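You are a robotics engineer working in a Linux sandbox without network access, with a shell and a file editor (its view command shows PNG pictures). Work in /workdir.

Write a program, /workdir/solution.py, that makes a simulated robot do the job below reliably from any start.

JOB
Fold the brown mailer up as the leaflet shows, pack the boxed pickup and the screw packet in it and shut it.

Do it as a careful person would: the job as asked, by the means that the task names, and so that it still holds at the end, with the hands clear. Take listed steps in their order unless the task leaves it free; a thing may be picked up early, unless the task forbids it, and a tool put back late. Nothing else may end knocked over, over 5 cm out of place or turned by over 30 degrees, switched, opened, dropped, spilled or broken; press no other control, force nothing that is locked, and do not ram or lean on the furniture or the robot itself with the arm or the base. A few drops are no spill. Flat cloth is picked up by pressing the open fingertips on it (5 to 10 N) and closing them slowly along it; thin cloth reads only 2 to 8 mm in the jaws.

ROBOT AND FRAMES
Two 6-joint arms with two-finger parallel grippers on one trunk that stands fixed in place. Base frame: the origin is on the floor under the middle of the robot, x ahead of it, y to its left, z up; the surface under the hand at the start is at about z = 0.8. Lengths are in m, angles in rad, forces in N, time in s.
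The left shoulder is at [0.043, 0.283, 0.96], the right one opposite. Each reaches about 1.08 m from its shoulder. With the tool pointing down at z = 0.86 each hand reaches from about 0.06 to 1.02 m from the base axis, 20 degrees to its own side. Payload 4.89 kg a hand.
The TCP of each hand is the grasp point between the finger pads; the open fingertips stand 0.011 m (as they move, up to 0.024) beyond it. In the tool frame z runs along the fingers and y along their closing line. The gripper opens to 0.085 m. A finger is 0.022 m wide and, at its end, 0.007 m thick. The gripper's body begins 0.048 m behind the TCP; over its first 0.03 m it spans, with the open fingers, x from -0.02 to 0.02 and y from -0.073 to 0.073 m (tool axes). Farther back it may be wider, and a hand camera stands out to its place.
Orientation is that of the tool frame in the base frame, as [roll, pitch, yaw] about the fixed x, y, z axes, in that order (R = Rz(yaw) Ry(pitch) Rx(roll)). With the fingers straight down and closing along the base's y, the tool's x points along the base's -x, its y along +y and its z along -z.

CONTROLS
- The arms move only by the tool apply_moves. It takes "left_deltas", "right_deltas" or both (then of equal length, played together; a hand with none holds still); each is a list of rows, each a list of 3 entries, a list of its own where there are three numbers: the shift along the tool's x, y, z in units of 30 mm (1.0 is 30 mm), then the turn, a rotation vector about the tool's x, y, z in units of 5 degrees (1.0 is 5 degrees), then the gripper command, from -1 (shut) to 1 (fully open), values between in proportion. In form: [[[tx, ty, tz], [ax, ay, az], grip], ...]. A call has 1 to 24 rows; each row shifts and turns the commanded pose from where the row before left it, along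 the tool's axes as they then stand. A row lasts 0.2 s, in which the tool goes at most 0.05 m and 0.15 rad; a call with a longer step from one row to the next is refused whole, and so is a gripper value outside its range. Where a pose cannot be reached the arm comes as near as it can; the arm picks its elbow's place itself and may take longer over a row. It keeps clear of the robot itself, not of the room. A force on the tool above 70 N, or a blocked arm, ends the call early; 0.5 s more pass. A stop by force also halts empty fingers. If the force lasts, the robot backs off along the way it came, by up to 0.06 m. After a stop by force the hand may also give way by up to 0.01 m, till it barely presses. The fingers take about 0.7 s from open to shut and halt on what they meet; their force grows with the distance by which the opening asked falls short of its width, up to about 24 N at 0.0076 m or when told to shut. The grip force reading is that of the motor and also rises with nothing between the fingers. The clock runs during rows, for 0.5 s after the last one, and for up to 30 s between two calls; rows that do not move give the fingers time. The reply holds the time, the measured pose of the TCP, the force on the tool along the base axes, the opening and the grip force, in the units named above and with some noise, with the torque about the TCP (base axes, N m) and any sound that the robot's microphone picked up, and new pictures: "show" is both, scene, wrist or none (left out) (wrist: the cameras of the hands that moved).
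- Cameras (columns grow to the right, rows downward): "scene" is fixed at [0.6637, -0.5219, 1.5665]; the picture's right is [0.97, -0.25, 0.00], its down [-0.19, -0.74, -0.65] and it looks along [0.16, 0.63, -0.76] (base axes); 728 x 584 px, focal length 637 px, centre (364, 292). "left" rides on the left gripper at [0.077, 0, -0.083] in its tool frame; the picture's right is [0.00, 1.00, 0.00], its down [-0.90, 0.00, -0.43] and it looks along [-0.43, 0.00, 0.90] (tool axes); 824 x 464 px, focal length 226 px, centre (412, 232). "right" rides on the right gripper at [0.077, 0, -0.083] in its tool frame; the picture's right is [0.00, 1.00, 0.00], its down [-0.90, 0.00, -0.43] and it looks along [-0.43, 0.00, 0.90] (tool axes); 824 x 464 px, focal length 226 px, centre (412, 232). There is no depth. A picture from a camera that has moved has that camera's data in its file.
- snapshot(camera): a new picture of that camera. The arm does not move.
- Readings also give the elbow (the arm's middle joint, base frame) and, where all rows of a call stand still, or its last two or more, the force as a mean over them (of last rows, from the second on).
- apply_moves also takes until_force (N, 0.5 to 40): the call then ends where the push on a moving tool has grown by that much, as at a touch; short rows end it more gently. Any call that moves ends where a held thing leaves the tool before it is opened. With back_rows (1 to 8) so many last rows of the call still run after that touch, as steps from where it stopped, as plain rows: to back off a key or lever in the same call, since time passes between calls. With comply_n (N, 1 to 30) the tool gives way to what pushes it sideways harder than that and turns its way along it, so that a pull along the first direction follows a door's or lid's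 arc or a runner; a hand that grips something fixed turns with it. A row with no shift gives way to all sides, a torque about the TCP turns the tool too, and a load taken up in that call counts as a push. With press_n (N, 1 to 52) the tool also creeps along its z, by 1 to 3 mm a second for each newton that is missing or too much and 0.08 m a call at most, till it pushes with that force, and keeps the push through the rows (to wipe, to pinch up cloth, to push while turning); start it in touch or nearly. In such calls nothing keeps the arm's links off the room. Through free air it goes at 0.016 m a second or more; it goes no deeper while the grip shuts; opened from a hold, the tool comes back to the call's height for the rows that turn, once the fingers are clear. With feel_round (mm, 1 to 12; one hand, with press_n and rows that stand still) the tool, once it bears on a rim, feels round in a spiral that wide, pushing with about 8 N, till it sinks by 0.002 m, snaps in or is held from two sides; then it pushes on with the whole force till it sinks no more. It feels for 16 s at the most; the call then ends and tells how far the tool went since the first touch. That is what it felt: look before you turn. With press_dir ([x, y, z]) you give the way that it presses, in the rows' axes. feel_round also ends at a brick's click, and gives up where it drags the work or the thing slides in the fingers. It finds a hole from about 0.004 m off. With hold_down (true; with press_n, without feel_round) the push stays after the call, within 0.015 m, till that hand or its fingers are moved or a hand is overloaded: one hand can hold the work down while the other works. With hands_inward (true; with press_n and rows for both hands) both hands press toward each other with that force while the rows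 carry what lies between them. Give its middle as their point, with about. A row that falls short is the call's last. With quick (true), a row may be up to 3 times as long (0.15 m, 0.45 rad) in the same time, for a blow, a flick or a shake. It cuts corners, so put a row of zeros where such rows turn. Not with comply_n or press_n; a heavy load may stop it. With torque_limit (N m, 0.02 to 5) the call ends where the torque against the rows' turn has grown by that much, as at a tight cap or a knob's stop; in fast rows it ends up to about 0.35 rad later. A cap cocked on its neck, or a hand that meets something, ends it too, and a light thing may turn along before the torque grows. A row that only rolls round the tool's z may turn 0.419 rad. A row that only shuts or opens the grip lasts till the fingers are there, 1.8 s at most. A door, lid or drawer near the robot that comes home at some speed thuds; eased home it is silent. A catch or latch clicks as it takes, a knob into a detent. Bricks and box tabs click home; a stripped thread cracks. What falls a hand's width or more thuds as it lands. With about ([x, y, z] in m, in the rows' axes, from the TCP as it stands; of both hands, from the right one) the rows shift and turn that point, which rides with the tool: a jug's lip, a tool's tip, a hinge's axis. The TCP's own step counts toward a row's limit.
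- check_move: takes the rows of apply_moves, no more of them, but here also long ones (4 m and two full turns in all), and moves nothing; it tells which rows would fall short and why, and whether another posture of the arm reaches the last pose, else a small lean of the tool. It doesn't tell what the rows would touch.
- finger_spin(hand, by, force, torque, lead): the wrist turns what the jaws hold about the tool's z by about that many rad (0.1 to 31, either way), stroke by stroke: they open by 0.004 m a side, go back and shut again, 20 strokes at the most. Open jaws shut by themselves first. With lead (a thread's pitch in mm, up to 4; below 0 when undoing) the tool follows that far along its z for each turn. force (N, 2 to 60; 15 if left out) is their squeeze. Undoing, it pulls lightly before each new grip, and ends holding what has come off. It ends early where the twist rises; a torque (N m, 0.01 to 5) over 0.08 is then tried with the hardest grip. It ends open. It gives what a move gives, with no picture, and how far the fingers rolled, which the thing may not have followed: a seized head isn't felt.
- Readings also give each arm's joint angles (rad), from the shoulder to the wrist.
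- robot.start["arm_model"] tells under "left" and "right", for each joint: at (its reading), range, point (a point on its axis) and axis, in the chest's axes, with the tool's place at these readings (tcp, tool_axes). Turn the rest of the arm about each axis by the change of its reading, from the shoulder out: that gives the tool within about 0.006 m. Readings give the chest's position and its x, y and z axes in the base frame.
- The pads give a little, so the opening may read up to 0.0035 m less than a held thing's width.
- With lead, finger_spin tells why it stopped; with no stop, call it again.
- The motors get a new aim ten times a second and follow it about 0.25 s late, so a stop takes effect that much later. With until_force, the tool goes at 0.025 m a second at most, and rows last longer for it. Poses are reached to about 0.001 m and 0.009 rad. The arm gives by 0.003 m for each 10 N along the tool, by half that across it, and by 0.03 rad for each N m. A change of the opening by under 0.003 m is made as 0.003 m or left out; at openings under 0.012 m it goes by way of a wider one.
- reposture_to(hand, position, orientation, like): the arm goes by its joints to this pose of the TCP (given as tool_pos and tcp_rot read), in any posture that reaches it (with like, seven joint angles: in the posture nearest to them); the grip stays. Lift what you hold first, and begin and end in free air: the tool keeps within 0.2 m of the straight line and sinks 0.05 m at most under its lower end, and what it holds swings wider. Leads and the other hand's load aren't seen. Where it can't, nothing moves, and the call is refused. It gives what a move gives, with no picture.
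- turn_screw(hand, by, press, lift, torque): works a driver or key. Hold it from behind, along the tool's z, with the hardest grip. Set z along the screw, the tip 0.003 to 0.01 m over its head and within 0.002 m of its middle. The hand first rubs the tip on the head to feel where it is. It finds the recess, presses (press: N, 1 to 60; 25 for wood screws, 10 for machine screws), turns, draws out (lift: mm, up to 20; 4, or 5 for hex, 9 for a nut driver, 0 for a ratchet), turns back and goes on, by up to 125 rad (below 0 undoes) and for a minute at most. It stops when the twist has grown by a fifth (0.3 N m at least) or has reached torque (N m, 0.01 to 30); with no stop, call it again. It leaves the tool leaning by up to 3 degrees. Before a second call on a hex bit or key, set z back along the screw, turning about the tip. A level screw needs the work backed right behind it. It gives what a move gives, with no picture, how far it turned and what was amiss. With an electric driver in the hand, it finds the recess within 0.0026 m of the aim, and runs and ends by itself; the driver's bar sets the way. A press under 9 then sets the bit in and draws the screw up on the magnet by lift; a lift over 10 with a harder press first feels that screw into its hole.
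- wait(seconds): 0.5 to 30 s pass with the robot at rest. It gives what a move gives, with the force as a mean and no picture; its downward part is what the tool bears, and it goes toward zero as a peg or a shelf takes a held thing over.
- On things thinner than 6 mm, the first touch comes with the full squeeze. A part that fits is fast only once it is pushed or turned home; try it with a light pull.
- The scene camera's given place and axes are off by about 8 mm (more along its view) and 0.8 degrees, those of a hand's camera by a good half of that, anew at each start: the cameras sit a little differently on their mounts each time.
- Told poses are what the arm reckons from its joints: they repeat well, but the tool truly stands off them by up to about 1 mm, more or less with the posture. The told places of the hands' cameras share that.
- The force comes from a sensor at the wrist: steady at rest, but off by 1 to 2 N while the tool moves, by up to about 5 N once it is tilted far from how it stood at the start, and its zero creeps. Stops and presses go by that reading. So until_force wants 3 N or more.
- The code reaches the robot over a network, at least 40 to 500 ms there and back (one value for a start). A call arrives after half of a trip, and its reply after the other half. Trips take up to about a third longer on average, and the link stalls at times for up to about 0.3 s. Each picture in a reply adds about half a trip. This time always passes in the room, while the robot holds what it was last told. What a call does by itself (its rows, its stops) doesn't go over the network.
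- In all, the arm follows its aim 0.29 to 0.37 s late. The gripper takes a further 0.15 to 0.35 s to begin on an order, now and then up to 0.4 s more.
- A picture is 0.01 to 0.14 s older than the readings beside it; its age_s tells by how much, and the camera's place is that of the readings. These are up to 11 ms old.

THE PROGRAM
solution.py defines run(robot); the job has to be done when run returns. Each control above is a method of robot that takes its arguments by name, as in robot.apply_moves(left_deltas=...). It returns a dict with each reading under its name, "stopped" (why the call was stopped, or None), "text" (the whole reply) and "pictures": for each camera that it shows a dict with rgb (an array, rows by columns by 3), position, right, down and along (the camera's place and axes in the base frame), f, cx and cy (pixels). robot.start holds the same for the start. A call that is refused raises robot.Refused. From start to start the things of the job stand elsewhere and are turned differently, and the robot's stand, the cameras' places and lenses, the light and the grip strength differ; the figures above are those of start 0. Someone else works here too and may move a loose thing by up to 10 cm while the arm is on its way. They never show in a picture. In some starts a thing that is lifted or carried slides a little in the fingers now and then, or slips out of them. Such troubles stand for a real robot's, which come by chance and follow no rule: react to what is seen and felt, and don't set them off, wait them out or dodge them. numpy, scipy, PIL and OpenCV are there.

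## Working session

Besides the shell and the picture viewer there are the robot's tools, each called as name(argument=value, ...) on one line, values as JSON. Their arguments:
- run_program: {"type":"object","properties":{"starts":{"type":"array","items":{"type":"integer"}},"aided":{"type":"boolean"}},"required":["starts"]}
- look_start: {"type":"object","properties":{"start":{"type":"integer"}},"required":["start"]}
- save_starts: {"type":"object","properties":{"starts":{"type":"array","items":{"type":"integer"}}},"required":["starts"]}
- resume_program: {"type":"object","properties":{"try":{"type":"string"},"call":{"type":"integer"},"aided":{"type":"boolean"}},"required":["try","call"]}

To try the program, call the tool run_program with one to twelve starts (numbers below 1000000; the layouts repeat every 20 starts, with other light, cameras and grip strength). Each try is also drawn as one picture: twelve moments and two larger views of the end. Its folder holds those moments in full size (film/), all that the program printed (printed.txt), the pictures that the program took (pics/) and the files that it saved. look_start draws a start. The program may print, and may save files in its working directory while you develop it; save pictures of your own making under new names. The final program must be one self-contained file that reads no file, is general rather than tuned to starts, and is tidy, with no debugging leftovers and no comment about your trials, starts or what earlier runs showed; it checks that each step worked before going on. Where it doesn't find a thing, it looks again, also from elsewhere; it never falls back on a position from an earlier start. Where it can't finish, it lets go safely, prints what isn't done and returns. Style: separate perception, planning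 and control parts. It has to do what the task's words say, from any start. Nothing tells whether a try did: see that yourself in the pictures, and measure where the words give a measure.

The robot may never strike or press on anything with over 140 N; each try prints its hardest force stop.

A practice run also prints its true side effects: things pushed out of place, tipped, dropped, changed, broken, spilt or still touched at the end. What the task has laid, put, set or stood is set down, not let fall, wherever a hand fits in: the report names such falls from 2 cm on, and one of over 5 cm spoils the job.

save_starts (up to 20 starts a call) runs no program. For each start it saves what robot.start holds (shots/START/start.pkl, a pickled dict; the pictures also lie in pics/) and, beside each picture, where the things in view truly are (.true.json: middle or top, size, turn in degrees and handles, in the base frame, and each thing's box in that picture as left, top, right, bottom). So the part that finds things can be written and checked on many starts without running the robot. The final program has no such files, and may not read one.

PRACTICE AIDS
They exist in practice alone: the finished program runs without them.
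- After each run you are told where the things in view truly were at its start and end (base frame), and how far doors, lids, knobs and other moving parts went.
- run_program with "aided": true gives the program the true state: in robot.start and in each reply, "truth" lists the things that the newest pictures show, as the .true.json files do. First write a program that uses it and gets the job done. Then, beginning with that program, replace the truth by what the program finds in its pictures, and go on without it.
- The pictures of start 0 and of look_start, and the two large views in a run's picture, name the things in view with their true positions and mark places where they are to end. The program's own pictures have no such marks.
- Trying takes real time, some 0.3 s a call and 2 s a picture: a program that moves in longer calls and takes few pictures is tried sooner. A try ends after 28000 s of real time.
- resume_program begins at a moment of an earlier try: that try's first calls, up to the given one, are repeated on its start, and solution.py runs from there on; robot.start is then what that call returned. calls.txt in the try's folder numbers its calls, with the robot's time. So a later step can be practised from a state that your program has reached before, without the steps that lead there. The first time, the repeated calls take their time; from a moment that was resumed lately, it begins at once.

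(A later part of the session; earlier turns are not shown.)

```bash
cd /workdir && cat src/10_geometry.py src/40_arms.py
```

```text
import re
from collections import namedtuple

import cv2
import numpy as np
from scipy.spatial.transform import Rotation

# ---------------------------------------------------------------------------
# Geometry
# ---------------------------------------------------------------------------

RIGHT, LEFT = 1, -1
HAND = {RIGHT: "right", LEFT: "left"}
X, Y, Z = np.eye(3)

CARD = 3.0
PAD_HALF_WIDTH = 11.0
PAD_THICKNESS = 7.5
FULLY_OPEN = 85.0

Pose = namedtuple("Pose", "position axes opening")


def turn(axis, degrees):
    return Rotation.from_rotvec(np.asarray(axis, float) * np.radians(degrees)).as_matrix()


def tip_reach(opening):
    """How far the fingertips stand beyond the TCP; they swing on a link as they close."""
    return np.sqrt(57.5 ** 2 - (opening / 2 - 5.7) ** 2) - 33.0


def attitude(outward=0.0, backward=0.0, camera=-90.0):
    """Tool axes: fingers down, camera toward a heading, then leant to +x and to +y."""
    upright = turn(Z, camera) @ np.diag([1.0, -1.0, -1.0])
    return turn(X, -backward) @ turn(Y, outward) @ upright


class Frame:
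    """A level frame on the bench. Seen from the left side, its x is mirrored."""

    def __init__(self, origin, yaw, side=RIGHT):
        self.origin, self.yaw, self.side = np.array(origin, float), float(yaw), side
        self.axes = turn(Z, yaw) @ np.diag([side, 1.0, 1.0])

    def seen_from(self, side):
        return Frame(self.origin, self.yaw, side)

    def moved(self, x=0.0, y=0.0, yaw=0.0):
        return Frame(self.to_base((x, y, 0)), self.yaw + yaw, self.side)

    def to_base(self, points):
        return self.origin + np.asarray(points, float) @ self.axes.T

    def from_base(self, points):
        return (np.asarray(points, float) - self.origin) @ self.axes

    def pose(self, point, axes, opening=0.0, at=(0, 0, 0)):
        """The pose that brings `at` (tool axes, from between the fingertips) to the point."""
        tcp = np.asarray(point, float) - axes @ (np.asarray(at, float) + Z * tip_reach(opening))
        return Pose(self.to_base(tcp), self.axes @ axes @ np.diag([1.0, self.side, 1.0]), opening)


# ---------------------------------------------------------------------------
# Control
# ---------------------------------------------------------------------------

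Pace = namedtuple("Pace", "mm degrees")
FAST, STEADY, SLOW, CREEP = Pace(36, 8), Pace(14, 5), Pace(6, 4), Pace(2.5, 2)
ROWS_PER_CALL = 24
TOUCH, LOST = "as much as was asked", "left the tool"


class Trouble(Exception):
    """A step did not go as planned."""


class Arms:
    """Turns lists of poses into rows and keeps track of what each hand was last told."""

    def __init__(self, robot):
        self.robot = robot
        self.reading = robot.start
        self.told = {side: self.measured(side) for side in HAND}
        self.heard = []
        self.carrying = False

    def measured(self, side):
        name = HAND[side]
        return Pose(1000 * np.array(self.reading[name + "_tool_pos"], float),
                    Rotation.from_euler("xyz", self.reading[name + "_tcp_rot"]).as_matrix(),
                    float(np.clip(1000 * self.reading[name + "_width"], 0, FULLY_OPEN)))

    def fingertips(self, side):
        pose = self.measured(side)
        return pose.position + pose.axes[:, 2] * tip_reach(pose.opening)

    def force(self, side):
        return np.array(self.reading[HAND[side] + "_force"], float)

    def move(self, side, path, pace=FAST, feel=None):
        return self.move_both({side: path}, pace, feel)

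    def move_both(self, paths, pace=FAST, feel=None):
        """Follow the paths. With `feel` (N), stop at such a touch and return True."""
        steps = self._subdivide({s: p if isinstance(p, list) else [p] for s, p in paths.items()}, pace)
        count = len(next(iter(steps.values()))) - 1
        options = {"until_force": feel} if feel else {}
        for first in range(0, count, ROWS_PER_CALL):
            part = {side: poses[first:first + ROWS_PER_CALL + 1] for side, poses in steps.items()}
            rows = {HAND[side] + "_deltas": [self._row(a, b) for a, b in zip(poses, poses[1:])]
                    for side, poses in part.items()}
            self.reading = self.robot.apply_moves(**rows, **options)
            self.heard += [line for line in self.reading["text"].splitlines() if "click" in line]
            short = re.search(".*out of reach.*", self.reading["text"])
            stop = self.reading["stopped"] or (short and short.group())
            if not stop:
                self.told.update({side: poses[-1] for side, poses in part.items()})
                continue
            done = first + self._note_stop(part, stop)
            if feel and TOUCH in stop:
                return True
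            if LOST not in stop or self.carrying:
                raise Trouble(stop)
            # Card that slides out from between the fingers is no reason to halt a fold.
            return self.move_both({side: poses[min(done + 1, count):] for side, poses in steps.items()},
                                  pace, feel)
        return False

    def grip(self, side, opening):
        self.move(side, [self.told[side]._replace(opening=opening)] * 3)

    def shift(self, side, by, pace=FAST, feel=None):
        pose = self.told[side]
        return self.move(side, pose._replace(position=pose.position + by), pace, feel)

    def back_out(self, side, distance, pace=STEADY):
        self.shift(side, -distance * self.told[side].axes[:, 2], pace)

    def _subdivide(self, paths, pace):
        steps = {side: [self.told[side]] for side in paths}
        for index in range(max(map(len, paths.values()))):
            legs = {}
            for side, path in paths.items():
                a, b = steps[side][-1], path[min(index, len(path) - 1)]
                legs[side] = a, b, Rotation.from_matrix(a.axes.T @ b.axes).as_rotvec(degrees=True)
            count = int(np.ceil(max(max(np.linalg.norm(b.position - a.position) / pace.mm,
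                                        np.linalg.norm(spin) / pace.degrees, 1)
                                    for a, b, spin in legs.values())))
            for side, (a, b, spin) in legs.items():
                steps[side] += [Pose(a.position + (b.position - a.position) * share,
                                     a.axes @ turn(spin, share),
                                     a.opening + (b.opening - a.opening) * share)
                                for share in np.arange(1, count + 1) / count]
        return steps

    @staticmethod
    def _row(a, b):
        shift = a.axes.T @ (b.position - a.position) / 30
        spin = Rotation.from_matrix(a.axes.T @ b.axes).as_rotvec(degrees=True) / 5
        return [shift.tolist(), spin.tolist(), float(np.clip(2 * b.opening / FULLY_OPEN - 1, -1, 1))]

    def _note_stop(self, part, stop):
        """Take up the pose from which the next call will start; return the row that stopped."""
        row = re.search(r"row (\d+)", stop)
        for side, poses in part.items():
            index = min(int(row.group(1)), len(poses) - 1) if row else len(poses) - 1
            a, b, now = poses[index - 1], poses[index], self.measured(side)
            line = b.position - a.position
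            if TOUCH in stop and line @ line > 1e-6 and np.allclose(a.axes, b.axes):
                along = (now.position - a.position) @ line / (line @ line)
                self.told[side] = b._replace(position=a.position + line * along)
            else:
                self.told[side] = now._replace(opening=b.opening)
        return index
```

```bash
cd /workdir && cat dev/ops.py
```

```text
class Crease:
    """A hinge line: a point on it, the way its panel lies when flat and the way it folds."""
    def __init__(self, point, flat, folded):
        self.point, self.flat, self.folded = (np.array(v, float) for v in (point, flat, folded))
    def direction(self, angle):
        return self.flat * np.cos(np.radians(angle)) + self.folded * np.sin(np.radians(angle))
    def behind(self, angle, radius, axes):
        """Where shut fingertips stand when they touch the panel's outer face."""
        inward = self.direction(angle + 90)
        reach = PAD_HALF_WIDTH * abs(axes[:, 0] @ inward) + PAD_THICKNESS * abs(axes[:, 1] @ inward)
        return self.point + radius * self.direction(angle) - inward * (CARD / 2 + reach)

def between(keys, step=6.0):
    keys = np.array(keys, float)
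    out=[keys[0]]
    for a,b in zip(keys,keys[1:]):
        n=max(1,int(np.ceil(abs(b[0]-a[0])/step))); out+=[a+(b-a)*i/n for i in range(1,n+1)]
    return out

def sweep(frame, crease, keys):
    """keys: angle, radius, outward, backward, camera"""
    return [frame.pose(crease.behind(a, r, attitude(*lean)), attitude(*lean)) for a, r, *lean in between(keys)]

def raised(pose, by): return pose._replace(position=pose.position + Z * by)
def drawn_back(pose, by): return pose._replace(position=pose.position - pose.axes[:, 2] * by)

class Spy:
    def __init__(s,r): s.r=r; s.start=r.start; s.Refused=r.Refused; s.n=0
    def __getattr__(s,k):
        f=getattr(s.r,k)
        def g(**kw):
            o=f(**kw); s.n+=1
            if k=='apply_moves':
                for l in o['text'].splitlines():
                    if not re.match(r'(left|right)(_| joints)|time_s|chest|truth',l) and l.strip(): print('   >',s.n,l[:330])
            return o
        return g
class Job:
    def __init__(s, robot):
        robot=Spy(robot); s.robot=robot; s.a=Arms(robot); s.T={}; s.real='chest position' in robot.start
    def look(s,tag='',cams=('left','right')):
        if s.real or 1:
            new={}
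            for c in cams:
                new.update({t['name']:t for t in s.robot.snapshot(camera=c)['truth']})
            s.T.update(new); s.new=new; m=s.T['brown mailer']
            s.box=Frame([m['centre'][0]*1000,m['centre'][1]*1000,800],m['yaw'])
            sh=lambda n:''.join(w[0] for w in n.split()[2:])
            print(tag,'#%d'%s.robot.n,(np.round(np.array(m['centre'])*1000).astype(int).tolist(),round(m['yaw']),m['tilt']) if 'brown mailer' in new else '',' '.join(f"{sh(n)}={t['now']:.0f}" for n,t in sorted(new.items()) if 'now' in t and abs(t['now'])>2.5 and n.startswith('brown') and not ('ear' in n and 82<t['now']<92)),
                  *[HAND[h][0].upper()+str(np.round(s.box.axes.T@s.a.force(h)).astype(int))+'w%.0f'%s.a.measured(h).opening+' e%.0f'%np.linalg.norm(s.a.measured(h).position-s.a.told[h].position) for h in (LEFT,RIGHT)])
            if not s.real:
                c=s.robot.contacts()
                if c: print('      ',c)
    def say(s,tag,cams=('left','right')):
        b=s.box; s.look('  '+tag,cams); s.box=b
    def ang(s,n,guess=None): return (s.new.get('brown mailer '+n) or ({'now':guess} if guess else s.T['brown mailer '+n]))['now']
    def park(s,*sides):
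        s.a.move_both({h:[raised(s.a.told[h],max(0,1040-s.a.told[h].position[2])),s.box.seen_from(h).pose((190,-10,230),attitude(15,0,-45),s.a.told[h].opening)] for h in sides})
    def hold(s,side,x,y,lean=28,push=11,opening=0,O=None):
        f=s.box.seen_from(side); p=f.pose((x,y,CARD),attitude(lean,0,0) if O is None else O,opening,at=(11,0,0))
        s.a.move(side,[raised(p,130),raised(p,80)]); s.a.move(side,raised(p,5),STEADY); s.a.move(side,raised(p,-push),CREEP)
    def unhold(s,side,by=100): s.a.shift(side,Z*by,STEADY)
    def pinch_pose(s,f,x,angle,opening,lift=0,roll=0):
        c=Crease((x,-46.5,1.5),-Y,Z); R=turn(Y,roll)
        return f.pose(R@(c.point+c.direction(angle)*30)+Z*lift,R@attitude(22,angle-90,0),opening)
    def pinch_front(s,side,x=35):
        f=s.box.seen_from(side); a=s.ang('front wall',78); p=s.pinch_pose(f,x,a,30)
        s.a.move(side,[drawn_back(p,120),drawn_back(p,50)]); s.a.move(side,drawn_back(p,1),STEADY); s.a.grip(side,0)
    def unpinch(s,side,by=90):
        s.a.grip(side,25); s.a.back_out(side,by)

    def front(s):
        a=s.a; f=s.box; c=Crease((40,-46.5,1.5),-Y,Z)
        s.hold(LEFT,15,-5)
        O=attitude(10,-25,-90)
        hook=[f.pose(c.point+c.direction(t)*r,O,at=(-11,0,-16)) for t,r in between([(0,72),(1,59),(50,58)])]
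        a.move(RIGHT,[raised(hook[0],120),raised(hook[0],35)]); assert not a.move(RIGHT,hook[0],SLOW,feel=6)
        a.move(RIGHT,hook[1:]+sweep(f,c,[(60,45,10,-25,-90),(95,48,10,-25,-90)]),SLOW); s.say('up')
        a.move(RIGHT,sweep(f,c,[(80,48,10,-25,-90),(30,54,10,-25,-90)]),STEADY)
        s.unhold(LEFT,25); p=f.seen_from(LEFT).pose((15,32,CARD),attitude(28,14,0),at=(11,0,0)); a.move(LEFT,raised(p,12),STEADY); a.move(LEFT,raised(p,-10),CREEP)
        path=sweep(f,c,[(30,54,10,-25,-90),(60,48,10,-25,-90),(110,46,15,-20,-90),(140,41,15,-10,-90),(155,41,15,-10,-90)])
        a.move(RIGHT,path,SLOW); s.say('over')
        a.move(RIGHT,path[::-1][:-4],STEADY); s.unhold(LEFT); s.park(LEFT,RIGHT)
    def back1(s):
        a=s.a; s.pinch_front(LEFT); fw=s.ang('front wall',78); s.say('pinched')
        s.box=s.box.moved(y=30); f=s.box; g=f.seen_from(LEFT)
        a.move(LEFT,s.pinch_pose(g,35,fw,0,2),SLOW)
        a.move(LEFT,[s.pinch_pose(g,35,fw-42*k,0,2+8*k) for k in(.33,.67,1)],SLOW); s.say('tilted')
        c=Crease((52,46.5,1.5),Y,Z); O=turn(Z,28)@attitude(56,0,-180)
        under=f.pose((52,212,22),O); outside=f.pose((105,245,24),O)
        a.move(RIGHT,[raised(outside,130),raised(outside,30)]); a.move(RIGHT,[outside,under],STEADY); s.say('under')
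        a.move(LEFT,[s.pinch_pose(g,35,fw-k,0,h) for k,h in((25,5),(8,0))],SLOW); s.unpinch(LEFT,50); s.say('down')
        s.hold(LEFT,35,-24,O=attitude(0,-12,-90))
        path=[f.pose(c.behind(t,170,O),O) for t, in between([(12,),(97,)])]
        a.move(RIGHT,path,Pace(10,5)); s.say('up')
        a.move(RIGHT,path[:3:-1],STEADY); a.shift(RIGHT,f.axes@[60,20,0]); s.unhold(LEFT); s.park(LEFT,RIGHT)
    def back2(s):
        a=s.a; f=s.box; a0=s.ang('back wall',44); assert a0>20; c=Crease((-40,46.5,1.5),Y,Z)
        s.hold(LEFT,165,0,28,11); O=attitude(12,0,-90)
        path=[f.pose(c.point+c.direction(t)*r,O,at=(12,0,-20)) for t,r in between([(a0-3,212),(a0,200),(88,200)])]+sweep(f,c,[(100,182,12,0,-90),(128,182,12,15,-90),(131,120,12,15,-90),(134,46,12,15,-90),(151,43,12,15,-90)])
        a.move(RIGHT,[f.pose((60,150,260),O),raised(path[0],60)]); a.move(RIGHT,path[0],STEADY)
        a.move(RIGHT,path[:10],Pace(10,5)); s.say('mid'); a.move(RIGHT,path[10:],Pace(10,5)); s.say('over')
        a.move(RIGHT,path[::-1][:-4],STEADY); s.say('rest'); a.back_out(RIGHT,70); s.unhold(LEFT); s.park(LEFT,RIGHT)
    def ears(s,side):
        a=s.a; f=s.box.seen_from(side); assert s.ang('back wall',70)>55; s.hold(-side,40,-7,22)
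        for end,name in((-1,'front wall'),(1,'back wall')):
            wall=Crease((85,end*46.5,1.5),end*Y,Z); w=s.ang(name,78 if end<0 else 68)
            c=Crease(wall.point+wall.direction(w)*17,X,-end*Y); k=end>0
            path=sweep(f,c,[(-20,31,48,0,-90),(30,31,48,-8*k,-90),(60,29,42,-20*k,-90),(90,27,30,-24*k,-90),(130,29,18,-20*k,-90),(166+4*k,31,15,-12*k-4,-90)])
            path.insert(0,f.pose(c.point+(22,end*48,0),attitude(48,0,-90)))
            a.move(side,[raised(drawn_back(path[0],60),60),drawn_back(path[0],60)]); a.move(side,path[0],STEADY); a.move(side,path,SLOW); s.say('ear')
            a.move(side,path[::-1][:-12],STEADY); a.back_out(side,80)
        s.unhold(-side); s.park(LEFT,RIGHT)
    def earsR(s): s.ears(RIGHT)
    def earsL(s): s.ears(LEFT)
    def P(s): s.park(LEFT,RIGHT)
    def carry(s):
        a=s.a; s.pinch_front(LEFT); fw=s.ang('front wall',78)
        a.move(LEFT,s.pinch_pose(s.box.seen_from(LEFT),35,fw,0,2),SLOW); s.box=Frame([530,-30,800],-92)
        a.move(LEFT,[s.pinch_pose(s.box.seen_from(LEFT),35,fw,0,k) for k in(2,0)],STEADY); s.unpinch(LEFT); s.park(LEFT,RIGHT)
    def lid_crease(s,x,wall):
        c=Crease((x,46.5,1.5),Y,Z); return Crease(c.point+59*c.direction(wall),c.direction(wall),c.direction(wall+90))
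    def lid_pose(s,f,wall,lid,opening,x=40,lift=0,roll=0,lean=12):
        c=s.lid_crease(x,wall); R=turn(Y,roll)
        return f.pose(R@(c.point+c.direction(lid)*85)+Z*lift,R@attitude(lean,90-wall-lid,0),opening)
    def take(s,side,p,far=80):
        a=s.a; a.move(side,[drawn_back(p,far+30),drawn_back(p,far)]); a.move(side,p,STEADY); a.grip(side,0)
    def side_pose(s,side,opening,y=0,lift=0,roll=0,z=30,back=-18):
        R=turn(Y,roll); e=np.array([89.5,0,0])
        return s.box.seen_from(side).pose(e+R@(np.array([84.6,y,z])-e)+Z*lift,R@attitude(0,back,-90),opening)
    def raise_flap(s,side,up,down):
        a=s.a; f=s.box.seen_from(side); a.move(-side,up,SLOW); s.say('lifted')
        O=attitude(58,0,-180); c=Crease((88,0,1.5),X,Z)
        a.move(side,[f.pose((260,0,130),O),f.pose((250,0,40),O)]); a.move(side,[f.pose((235,0,26),O),f.pose((200,0,26),O)],STEADY)
        a.move(-side,down,SLOW); s.say('down')
        path=[f.pose(c.point+c.direction(t)*125,attitude(l,0,-180),at=(12,0,-22)) for t,l in between([(22,58),(40,58),(55,40)])]+sweep(f,c,[(62,105,38,0,-180),(96,105,38,0,-180)])
        a.move(side,path,SLOW); s.say('up')
        a.move(side,path[::-1][:-3],STEADY); a.back_out(side,60)
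    def nudge_front(s,side,to=89):
        a=s.a; f=s.box.seen_from(side); path=sweep(f,Crease((60,-46.5,1.5),-Y,Z),[(58,48,10,-15,-90),(to,48,10,-15,-90)])
        a.move(side,[raised(path[0],110),raised(path[0],40)]); a.move(side,path[0],STEADY); a.move(side,path,SLOW); s.say('nudge'); a.move(side,[path[0],raised(path[0],110)])
    def roll(s,side,square=None):
        a=s.a; f=s.box.seen_from(side); O=attitude(0,-18,-90); a0=42; c=Crease((88,0,1.5),X,Z)
        jaws=lambda x,z,w:f.pose((x+w/2,-4,z+3),O,w)
        path=[f.pose(c.point+c.direction(t)*r-9*Y,attitude(l,-18,-90),70,at=(0,50,-17)) for t,r,l in between([(28,148,25),(40,126,25),(85,125,0)])]
        top=Crease((85,0,61),Z,-X)
        path+=[jaws(*(top.point+top.direction(t)*50+top.direction(t+90)*-1.5)[::2]+(7.5,0),70) for t, in between([(10,),(88,)],10)]
        a.move(side,[raised(path[0],70)]*2); a.move(side,path[0],STEADY); a.move(side,path[:6],SLOW); s.say('r1'); a.move(side,path[6:12],SLOW); s.say('r2'); a.move(side,path[12:],SLOW)
        if square: a.move(-side,square,SLOW)
        s.say('level'); assert s.ang(HAND[side]+' wall top')>30
        a.move(side,[jaws(*k) for k in((42,48,80),(45,32,74),(53,17,57),(59,11,44))],CREEP); s.say('low')
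        s.lock(side)
    def lock(s,side):
        a=s.a; f=s.box.seen_from(side); O=attitude(0,-18,-90); jaws=lambda x,z,w:f.pose((x+w/2,-4,z+3),O,w)
        for w in(9.8,10.6,9):
            a.heard.clear(); a.move(side,[jaws(76,15,16)]+[jaws(80,19,w)]*3,SLOW); s.tab(side,'near')
            a.move(side,[jaws(80,4,w)]*4,Pace(1.5,1)); s.tab(side,'slid')
            if a.heard: break
        assert a.heard
        a.move(side,[jaws(72,9,25)]*3); s.say('open'); a.back_out(side,80)
    def nudge_back(s,side,to=98):
        a=s.a; f=s.box.seen_from(side); w=s.ang('back wall',72); c=Crease((45,46.5,1.5),Y,Z); O=attitude(15,0,-90)
        path=[f.pose(c.point+c.direction(t)*r,O,at=(12,0,-20)) for t,r in between([(w-8,200),(to,200)])]
        a.move(side,raised(path[0],60)); a.move(side,path,STEADY); s.say('nudge'); a.move(side,[path[0],raised(path[0],60)],STEADY)
    def ear_pose(s,side,wall,opening,lift=0,roll=0):
        c=Crease((85,46.5,1.5),Y,Z); R=turn(Y,roll); e=np.array([88,0,0])
        return s.box.seen_from(side).pose(e+R@(c.point+24*c.direction(wall)+24*c.direction(wall+90)-e)+Z*lift,R@attitude(0,60-wall,-90),opening)
    def liftR(s):
        a=s.a; g=s.box.seen_from(LEFT); fw=s.ang('front wall',78); s.pinch_front(LEFT)
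        s.raise_flap(RIGHT,[s.pinch_pose(g,35,fw-9,0,15,4),s.pinch_pose(g,35,fw-18,0,36,8)],[s.pinch_pose(g,35,fw,0),s.pinch_pose(g,35,89,0)]); s.unpinch(LEFT,70); s.park(RIGHT)
    def sideR(s):
        a=s.a; w=s.ang('back wall',64); s.take(LEFT,s.ear_pose(LEFT,w,34),50); a.move(LEFT,[s.ear_pose(LEFT,78,0,-2)],SLOW); s.say('held')
        s.roll(RIGHT,[s.ear_pose(LEFT,87,0,-1),s.ear_pose(LEFT,87,0,-4)]); s.unpinch(LEFT); s.park(LEFT,RIGHT)
    def sideL(s):
        a=s.a; g=s.box.seen_from(RIGHT); s.pinch_front(RIGHT); s.say('held')
        s.raise_flap(LEFT,[s.pinch_pose(g,35,88,0,15,4),s.pinch_pose(g,35,88,0,30,8)],s.pinch_pose(g,35,88,0)); s.roll(LEFT); s.unpinch(RIGHT); s.park(LEFT,RIGHT)
    def bend(s):
        a=s.a; g=s.box.seen_from(LEFT); s.pinch_front(RIGHT)
        c=Crease((40,46.5,60.5),Z,Y); path=sweep(g,c,[(-14,125,12,-25,-90),(30,125,12,-10,-90),(68,122,12,0,-90)])
        a.move(LEFT,[raised(path[0],70)]); a.grip(LEFT,0); a.move(LEFT,path[0],STEADY); a.move(LEFT,path[:8],Pace(10,5)); s.say('half'); a.move(LEFT,path[8:],Pace(10,5)); s.say('bent')
        a.move(LEFT,path[::-1][:-4],STEADY); s.say('free'); s.unpinch(RIGHT); s.park(LEFT,RIGHT)
    def tab(s,side,tag=''):
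        T={t['name']:t for t in s.robot.snapshot(camera=HAND[-side])['truth']}; n='brown mailer '+HAND[side]
        if not all(n+k in T for k in(' outer wall',' wall top',' inner wall')): T.update({t['name']:t for t in s.robot.snapshot(camera=HAND[side])['truth']})
        q=[T[n+k]['now'] for k in(' outer wall',' wall top',' inner wall')]; c=np.radians(np.cumsum(q)); L=np.array([59.2,6.8,60])
        print(tag,*np.round(q,1),'tab %.1f %.2f'%(88+L@np.cos(c),1.5+L@np.sin(c)),np.round(s.box.seen_from(side).axes.T@s.a.force(side)).astype(int),'w%.1f'%s.a.measured(side).opening)
```

```bash
cd /workdir && cat dev/replica.py dev/sim.py dev/mk.py dev/q.sh dev/q2.sh dev/vis.py
```

```text
"""A rough stand-in of the job, built from measurements, for designing motions offline."""
import mujoco, numpy as np, cv2, pickle
from scipy.spatial.transform import Rotation as Rot
from scipy.spatial import ConvexHull
def rect(x0,x1,y0,y1): return [(x0,y0),(x1,y0),(x1,y1),(x0,y1)]
P={'base':(None,(0,0),None,rect(-88,88,-46.5,46.5),0),
 'front wall':('base',(0,-46.5),(-1,0),rect(-85,85,-105.5,-46.5),170),
 'back wall':('base',(0,46.5),(1,0),rect(-85,85,46.5,105.5),170),
 'lid':('back wall',(0,105.5),(1,0),rect(-77,77,105.5,195),154),
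 'tuck flap':('lid',(0,195),(1,0),[(-72.5,195),(72.5,195),(72,228),(67,241),(55,247),(-55,247),(-67,241),(-72,228)],145)}
for s,n in((-1,'left'),(1,'right')):
    m=lambda L,t=1:[(s*x,t*y) for x,y in L]; ax=(0,-s)
    ear=[(85,49.5),(123,49.5),(127,54),(127,87),(103,102),(85,103.5)]
    P[n+' front ear']=('front wall',(s*85,0),ax,m(ear,-1),54); P[n+' back ear']=('back wall',(s*85,0),ax,m(ear),54)
    P[n+' outer wall']=('base',(s*88,0),ax,m(rect(88,147.2,-47.5,47.5)),93)
    P[n+' wall top']=(n+' outer wall',(s*147.2,0),ax,m(rect(147.2,154,-44,44)),88)
    P[n+' inner wall']=(n+' wall top',(s*154,0),ax,m([(154,-44),(211.5,-41),(211.5,41),(154,44)]),88)
    P[n+' lid wing']=('lid',(s*77,0),ax,m([(77,107.5),(89,110),(102,118),(115,130),(127,146),(127,171),(77,189.5)]),82)
MX=[0,12,30,180]; RS=[0,0,9,90.7]
def prism(poly,h,axis='z'):
    h=np.broadcast_to(h,len(poly))
    return [((a,b,s*k) if axis=='z' else (s*k,a,b)) for (a,b),k in zip(poly,h) for s in(-1,1)]
def disc(c,r,hx): return [(s*hx,c[0]+r*np.cos(t),c[1]+r*np.sin(t)) for t in np.arange(8)*np.pi/4 for s in(-1,1)]
def cyl(r,z0,z1): return [(r*np.cos(t),r*np.sin(t),z) for t in np.arange(12)*np.pi/6 for z in(z0,z1)]
def box(c,h,R=np.eye(3)): return [tuple(np.array(c)+R@(np.array(h)*[a,b,d])) for a in(-1,1) for b in(-1,1) for d in(-1,1)]
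def build(mu=0.4,mup=0.6):
    meshes={}
    def G(name,v,extra=''):
        meshes[name]=np.array(v,float)/1000; return f'<geom name="{name}" type="mesh" mesh="{name}" {extra}/>'
    def panel(n):
        par,pv,ax,poly,w=P[n]
        j='<freejoint/>' if par is None else f'<joint name="{n}" pos="{pv[0]/1e3} {pv[1]/1e3} 0" axis="{ax[0]} {ax[1]} 0" stiffness="1" damping="{w*2e-5}" armature="2e-5" frictionloss="{w*8e-5}"/>'
        return f'<body name="{n}">{j}'+G(n,prism(poly,1.5),'density="330" contype="1" conaffinity="7"')+(G(n+' tab',prism([((1 if 'right' in n else -1)*x,y) for x,y in rect(205,214,-9,9)],1.5),'density="1" contype="8" conaffinity="0"') if 'inner' in n else G('floor',prism(rect(-78.9,78.9,-20,20),1.5),'density="1" contype="0" conaffinity="8"') if n=='base' else '')+''.join(panel(c) for c in P if P[c][0]==n)+'</body>'
    eq=act=ten=hands=''
    for h,ct in(('L',2),('R',4)):
        e=f'contype="{ct}" conaffinity="{7-ct}" density="900"'; fs=''; lim='solimplimit="0.95 0.99 0.001" solreflimit="0.005 1" axis="1 0 0"'
        for k,q in(('+','1 0 0 0'),('-','0 0 0 1')):
            n=h+k
            fs+=f'''<body quat="{q}" gravcomp="1"><body pos="0 .0306 .0549" gravcomp="1"><joint name="{n}d" range="0 .82" armature=".005" damping=".1" {lim}/>{G(n+'driver',disc((0,0),8,6)+disc((31.5,-4.1),6,6)+disc((25,12),4,6),e)}
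            <body name="{n}c" pos="0 .0315 -.0041" gravcomp="1"><joint range="-1.57 0" armature=".001" {lim}/>{G(n+'coupler',disc((0,0),5.5,13.5)+disc((6.1,47.6),5.5,13.5),e)}</body></body>
            <body pos="0 .0132 .0609" gravcomp="1"><joint range="-.297 .85" armature=".001" stiffness=".05" springref="2.62" damping=".00125" axis="1 0 0"/>{G(n+'link',disc((0,0),6,19.5)+disc((37,44),6,15),e)}
            <body name="{n}f" pos="0 .055 .0375" gravcomp="1"><joint range="-.87 .87" armature=".001" pos="0 -.018 .0065" {lim}/>{G(n+'follower',disc((0,0),5.5,7)+disc((-18,6.5),5.5,7)+box((-15.5,0,0)[1:2]+(-15.5,28),(7,3,16)),e)}
            {G(n+'pad',box((0,-21.7,32.27),(11,3.8,18.75)),e+f' friction="{mup}" priority="1"')}<site name="{n}" pos="0 -.0255 .04"/></body></body></body>'''
            eq+=f'<connect anchor="0 0 0" body1="{n}f" body2="{n}c" solimp=".95 .99 .001" solref=".005 1"/>'
        eq+=f'<joint joint1="{h}+d" joint2="{h}-d" solimp=".95 .99 .001" solref=".005 1"/>'
        ten+=f'<fixed name="{h}"><joint joint="{h}+d" coef=".5"/><joint joint="{h}-d" coef=".5"/></fixed>'
        act+=f'<position tendon="{h}" kp="100" kv="6" forcerange="-2.8 2.8"/>'
        Rc=Rot.from_rotvec([0,-.445,0]).as_matrix()
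        body=G(h+'palm',cyl(37.5,-8,48)+box((0,0,60),(22,40,8))+box((0,0,85),(14,22,5.5)),e)+G(h+'block',box((-50,0,28),(14,18,22)),e)+G(h+'cam',box((83,0,42),(14,14,15),Rc),e)+G(h+'stalk',box((55,0,30),(20,5,5),Rc),e)+G(h+'wrist',cyl(42,-160,-8),e)
        hands+=f'''<body name="{h}" gravcomp="1"><joint type="slide" axis="1 0 0" damping="250"/><joint type="slide" axis="0 1 0" damping="250"/><joint type="slide" axis="0 0 1" damping="250"/><joint type="ball" damping="2"/>
        <inertial pos="0 0 0" mass="3" diaginertia=".02 .02 .02"/><body name="{h}b" pos="0 0 -.1384" gravcomp="1"><inertial pos="0 0 0" mass=".01" diaginertia="1e-5 1e-5 1e-5"/>{body}{fs}</body></body>'''
    things=''.join(f'<body name="{n}"><freejoint/>'+G(n,box((0,0,0),s),'density="900" contype="1" conaffinity="7"')+'</body>' for n,s in(('boxed pickup',(46,18,9)),('screw packet',(30,20,8))))
    world='<body name="bench" mocap="true">'+G('bench',box((0,390,-20),(600,390,20)),'contype="1" conaffinity="7"')+'</body>'+panel('base')+hands+things
    asset=''.join(f'<mesh name="{n}" vertex="{" ".join("%.5f"%x for x in v.ravel())}"/>' for n,v in meshes.items())
    return mujoco.MjModel.from_xml_string(f'''<mujoco><compiler angle="radian"/><option timestep=".001" integrator="implicitfast" cone="elliptic" impratio="10"><flag multiccd="enable"/></option>
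    <default><geom friction="{mu}" solref=".003 1" solimp=".97 .995 .001"/></default><asset>{asset}</asset><worldbody>{world}</worldbody><contact><pair geom1="L+pad" geom2="L-pad" solref=".003 1"/><pair geom1="R+pad" geom2="R-pad" solref=".003 1"/></contact><equality>{eq}</equality><tendon>{ten}</tendon><actuator>{act}</actuator></mujoco>''')
HS={'left':'L','right':'R'}
class Robot:
    class Refused(Exception): pass
    def __init__(s,mailer=(.4,0,-90),edge=(.33,0,-90),items=((.8,.2,10),(.8,-.25,-80)),stiff=1.,**k):
        s.m=m=build(**k); s.d=d=mujoco.MjData(m); s.stiff=stiff
        q=lambda a:[np.cos(np.radians(a)/2),0,0,np.sin(np.radians(a)/2)]
        d.mocap_pos[0]=[edge[0],edge[1],.8]; d.mocap_quat[0]=q(edge[2])
        for n,p,z in(('base',mailer,.8015),('boxed pickup',items[0],.809),('screw packet',items[1],.808)):
            a=m.jnt_qposadr[m.body(n).jntadr[0]]; d.qpos[a:a+7]=[p[0],p[1],z]+q(p[2])
        s.hn=[n for n in P if n!='base']; s.j=np.array([m.joint(n).id for n in s.hn]); s.qa=m.jnt_qposadr[s.j]; s.wd=np.array([P[n][4] for n in s.hn])/1e3
        s.S=dict(mx=np.zeros(len(s.j))+12,rest=np.zeros(len(s.j)),cmd={},w={},lock={}); s.log=[]; s.seen={}; s.frames=[]
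        for h,y in(('left',.3),('right',-.3)):
            a=m.jnt_qposadr[m.body(HS[h]).jntadr[0]]; d.qpos[a:a+7]=[.5,y,1.07,0,0,1,0]; s.S['cmd'][h]=(np.array([.5,y,1.07]),np.diag([-1.,1,-1])); s.S['w'][h]=.085
        mujoco.mj_forward(m,d); s.run(s.S['cmd'],s.S['cmd'],.1); s.start=s.reply()
    def save(s,f,extra=None): pickle.dump((s.d.qpos.copy(),s.d.qvel.copy(),s.d.ctrl.copy(),s.d.time,s.S,extra),open(f,'wb'))
    def load(s,f):
        s.d.qpos[:],s.d.qvel[:],s.d.ctrl[:],s.d.time,s.S,extra=pickle.load(open(f,'rb')); s.crease(); mujoco.mj_forward(s.m,s.d); s.start=s.reply(); return extra
    def crease(s):
        S=s.S; q=np.degrees(s.d.qpos[s.qa]); S['mx']=mx=np.maximum(S['mx'],abs(q)); e=mx-np.interp(mx,MX,RS); e[0]-=np.clip(mx[0]-134,0,7)
        S['rest']=np.clip(S['rest'],q-e,q+e); k=s.stiff*s.wd*np.interp(mx,[12,30,180],[1.1,1.25,1.3])/np.radians(e); r=S['rest'].copy()
        s.m.jnt_stiffness[s.j]=k; s.m.qpos_spring[s.qa]=np.radians(r)
    def force(s,h):
        mujoco.mj_rnePostConstraint(s.m,s.d); return s.d.cfrc_ext[s.m.body_rootid==s.m.body(HS[h]).id][:,3:].sum(0)
    def run(s,A,B,T,until=None):
        m,d=s.m,s.d; n=max(1,int(round(T/.005))); H=[]
        for k,h in enumerate(HS):
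            b=m.body(HS[h]); qa=np.zeros(4); qb=np.zeros(4); mujoco.mju_mat2Quat(qa,A[h][1].ravel()); mujoco.mju_mat2Quat(qb,B[h][1].ravel()); v=np.zeros(3); mujoco.mju_subQuat(v,qb,qa)
            w=s.S['w'][h]; tg=np.arcsin(.037/.0575)-np.arcsin((w/2-.0057)/.0575)+(0.03 if w<1e-4 else 0)
            H.append((k,h,m.jnt_qposadr[b.jntadr[0]],b.dofadr[0],qa,v,tg,6700*np.eye(3)-3400*np.outer(B[h][1][:,2],B[h][1][:,2])))
        e=np.zeros(3); f6=np.zeros(6)
        for i in range(1,n+1):
            for k,h,a,da,qa,v,tg,K in H:
                q=qa.copy(); mujoco.mju_quatIntegrate(q,v,i/n); mujoco.mju_subQuat(e,q,d.qpos[a+3:a+7])
                d.qfrc_applied[da:da+3]=K@(A[h][0]+(B[h][0]-A[h][0])*(i/n)-d.qpos[a:a+3]); d.qfrc_applied[da+3:da+6]=33*e
                d.ctrl[k]+=min(.006,max(-.006,tg-d.ctrl[k]))
            if i%4==1: s.crease()
            mujoco.mj_step(m,d,5)
            if i%10==0:
                acc={}
                for c in range(d.ncon):
                    g=d.contact.geom[c]
                    if (m.geom_contype[g[0]]|m.geom_contype[g[1]])&6:
                        mujoco.mj_contactForce(m,d,c,f6); key=tuple(sorted(m.geom(x).name for x in g)); acc[key]=acc.get(key,0)+f6[0]
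                for key,v in acc.items(): s.seen[key]=max(s.seen.get(key,0),v)
                if until and until(): return i/n
        return None
    def contacts(s):
        t='; '.join(f"{a}~{b} {v:.0f}" for (a,b),v in sorted(s.seen.items()) if v>.3 and not(a[0]==b[0] and 'pad' in a and 'pad' in b)); s.seen={}; return t
    def reply(s,stopped=None):
        d=s.d; r={'stopped':stopped,'text':'','time_s':d.time,'pictures':{}}
        for h,H in HS.items():
            r[h+'_tool_pos']=d.body(H).xpos.copy(); r[h+'_tcp_rot']=Rot.from_matrix(d.body(H).xmat.reshape(3,3)).as_euler('xyz'); r[h+'_force']=s.force(h)
            r[h+'_width']=float((d.site(H+'+').xpos-d.site(H+'-').xpos)@d.body(H).xmat.reshape(3,3)[:,1])
        T=[]
        for n in('base','boxed pickup','screw packet'):
            R=d.body(n).xmat.reshape(3,3); T.append(dict(name='brown mailer' if n=='base' else n,centre=list(map(float,d.body(n).xpos.round(4))),yaw=float(np.degrees(np.arctan2(R[1,0],R[0,0])).round(1)),tilt=int(np.degrees(np.arccos(min(1,R[2,2]))))))
        r['truth']=T+[dict(name='brown mailer '+n,now=np.degrees(d.qpos[a])) for n,a in zip(s.hn,s.qa)]
        return r
    def snapshot(s,camera): return s.reply()
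    def wait(s,seconds): s.run(s.S['cmd'],s.S['cmd'],min(seconds,1)); return s.reply()
    def apply_moves(s,left_deltas=None,right_deltas=None,until_force=None,show=None):
        D={h:r for h,r in(('left',left_deltas),('right',right_deltas)) if r}; F0={h:s.force(h) for h in D}; stopped=None
        for i in range(len(next(iter(D.values())))):
            A=dict(s.S['cmd']); B=dict(A); T=.2
            for h,rows in D.items():
                t,a,g=rows[i]; t=np.array(t)*.03; a=np.radians(np.array(a)*5); assert np.linalg.norm(t)<=.05 and np.linalg.norm(a)<=.15
                B[h]=(A[h][0]+A[h][1]@t,A[h][1]@Rot.from_rotvec(a).as_matrix()); s.S['w'][h]=(g+1)*.0425
                if until_force: T=max(T,np.linalg.norm(t)/.025)
            u=s.run(A,B,T,lambda:any(np.linalg.norm(s.force(h)-(F0[h] if until_force else 0))>(until_force or 70) for h in D))
            if u: B={h:(A[h][0]+(B[h][0]-A[h][0])*u,B[h][1]) for h in B}; stopped=f"stopped in row {i+1}: "+("the force on the tool changed by as much as was asked; the commanded pose now lies on the row's line" if until_force else 'the force on the tool passed its limit')
            if u: B.update({h:(s.d.body(HS[h]).xpos.copy(),B[h][1]) for h in D})
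            s.S['cmd']=B; s.log.append((B,dict(s.S['w']))); s.frames.append((s.d.time,s.d.qpos.copy()))
            if u: break
        s.run(B,B,.3); return s.reply(stopped)
    def draw(s,qpos=None,az=0,el=25,size=(480,400),scale=1150,label=''):
        m=s.m; d=mujoco.MjData(m); d.qpos[:]=s.d.qpos if qpos is None else qpos; d.mocap_pos[:]=s.d.mocap_pos; d.mocap_quat[:]=s.d.mocap_quat; mujoco.mj_kinematics(m,d)
        a,e=np.radians([az,el]); fw=np.array([np.cos(a)*np.cos(e),np.sin(a)*np.cos(e),-np.sin(e)]); rt=np.array([np.sin(a),-np.cos(a),0]); V=np.array([rt,np.cross(fw,rt),fw])
        c=d.body('base').xpos+[.03,0,.07]; W,Hh=size; im=np.full((Hh,W,3),255,'u1'); zb=np.full((Hh,W),9e9); X,Y=np.meshgrid(np.arange(W),np.arange(Hh))
            k=m.geom_dataid[g]; v=m.mesh_vert[m.mesh_vertadr[k]:][:m.mesh_vertnum[k]]@d.geom_xmat[g].reshape(3,3).T+d.geom_xpos[g]; v=(v-c)@V.T*scale+[W/2,Hh/2,0]; n=m.geom(g).name
            col=(215,225,230) if n=='bench' else (200,200,200) if 'pad' in n else (200,110,90) if n[0]=='L' else (90,170,90) if n[0]=='R' else (60,90,230) if 'ear' in n else (60,210,240) if 'wing' in n or 'tuck' in n or 'inner' in n else (200,90,200) if n[0] in 'bs' and 'pa' in n or 'pick' in n else (100,160,215)
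            hull=ConvexHull(v)
            for f,q in zip(hull.simplices,hull.equations):
                if q[2]>-1e-3: continue
                x0,y0=np.maximum(v[f,:2].min(0).astype(int),0); x1,y1=np.minimum(v[f,:2].max(0).astype(int)+2,size)
                if x1<=x0 or y1<=y0: continue
                mk=np.zeros((y1-y0,x1-x0),'u1'); cv2.fillConvexPoly(mk,((v[f,:2]-[x0,y0])*16).astype('i4'),1,8,4); sl=np.s_[y0:y1,x0:x1]
                z=np.clip(-(q[0]*X[sl]+q[1]*Y[sl]+q[3])/q[2],v[f,2].min(),v[f,2].max()); ok=(mk>0)&(z<zb[sl]); zb[sl][ok]=z[ok]; im[sl][ok]=np.array(col)*(.62+.38*(q[:3]@[-.45,-.7,-.55]))
        cv2.putText(im,label,(4,14),0,.5,(0,0,0),1); return im
    def film(s,f,n=12,cols=4,t0=0,t1=1e9,**k):
        F=[x for x in s.frames if t0<=x[0]<=t1]; I=[s.draw(F[int(i)][1],label='%.1f'%F[int(i)][0],**k) for i in np.linspace(0,len(F)-1,n)]
        cv2.imwrite(f,np.vstack([np.hstack(I[i:i+cols]) for i in range(0,n,cols)]))
import sys,time,os; sys.path.insert(0,'dev')
from replica import Robot
for f in ('src/10_geometry.py','src/40_arms.py','dev/ops.py'): exec(open(f).read())
os.makedirs('st',exist_ok=True)
r=Robot(stiff=float(os.environ.get('STIFF',1))); prev=sys.argv[1]
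told=r.load(f'st/{prev}.pkl') if prev!='-' else None
j=Job(r)
if told: j.a.told={h:Pose(*p) for h,p in told.items()}
else: j.a.told={h:Pose(r.S['cmd'][HAND[h]][0]*1000,r.S['cmd'][HAND[h]][1],85) for h in HAND}
j.look('start')
for op in sys.argv[2:]:
    r.log=[]; b=j.box
    try: getattr(j,op)(); import pickle; pickle.dump((b.origin,b.yaw,r.log),open(f'st/{op}.log','wb'))
    except Exception as e:
        import traceback; print(traceback.format_exc()[-130:]); j.look('failed'); break
    j.look(op.upper()); r.save(f'st/{op}.pkl',{h:tuple(p) for h,p in j.a.told.items()})
if 'FILM' in os.environ: r.film('view/s.jpg',**eval('dict(%s)'%os.environ['FILM']))
import sys
t=''.join(open(f).read() for f in ('src/10_geometry.py','src/40_arms.py','dev/ops.py'))
t+=f'''
def run(robot):
    j=Job(robot); j.look('start',('scene','left','right'))
    for op in {sys.argv[1:]!r}:
        try: getattr(j,op)()
        except Exception as e:
            import traceback; print(repr(e)[:200],[(f.name,f.lineno) for f in traceback.extract_tb(e.__traceback__)]); j.look('failed',('scene','left','right')); break
        j.look(op.upper(),('scene','left','right'))
    print(j.a.heard)
'''
open('solution.py','w').write(t)
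python3 dev/sim.py "$@" | sed -E 's/ [LR][+-]pad~(base|front wall) [0-9]*;*//g; s/ [LR]\[ ?0 +0 +0\]w0 e0//g' | grep -v '^ *$' | cut -c1-210
sh dev/q.sh "$@" | sed -E 's/ [lr][fb]e=(8[5-9]|9[0-2])//g; s/ [lr](iw|ow|wt)=(8[0-9]|9[0-9])//g'
import cv2,json,numpy as np,glob,sys
def load(p):
    d=json.load(open(p[:-4]+'.json')); d={k:np.array(v) for k,v in d.items()}; d['rgb']=cv2.imread(p)[:,:,::-1].copy(); return d
def proj(d,P):
    v=P-d['position']; z=v@d['along']; return np.stack([d['cx']+d['f']*(v@d['right'])/z,d['cy']+d['f']*(v@d['down'])/z],-1),z
def rect(d,c,yaw,xr,yr,res,z=0.803):
    a=np.radians(yaw); X,Y=np.meshgrid(np.arange(xr[0],xr[1],res),np.arange(yr[1],yr[0],-res))
    P=np.stack([c[0]+np.cos(a)*X-np.sin(a)*Y,c[1]+np.sin(a)*X+np.cos(a)*Y,X*0+z],-1)
    uv,zz=proj(d,P); uv[zz<0]=-9
    return cv2.remap(d['rgb'],(uv[...,0]-.5).astype('f4'),(uv[...,1]-.5).astype('f4'),cv2.INTER_CUBIC)
def sheet(files,out,cols=2,scale=1.0,gamma=0.8):
    ims=[]
    for f in files:
        im=cv2.imread(f); im=(255*(im/255.)**gamma).astype('u1'); im=cv2.resize(im,None,fx=scale,fy=scale,interpolation=cv2.INTER_AREA)
        cv2.putText(im,f.split('/')[-1][:-4],(4,16),0,.55,(0,255,255),1); ims.append(im)
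    H=max(i.shape[0] for i in ims); W=max(i.shape[1] for i in ims); R=-(-len(ims)//cols)
    S=np.zeros((R*H,cols*W,3),'u1')
    for k,i in enumerate(ims): S[k//cols*H:k//cols*H+i.shape[0],k%cols*W:k%cols*W+i.shape[1]]=i
    cv2.imwrite(out,S)
```

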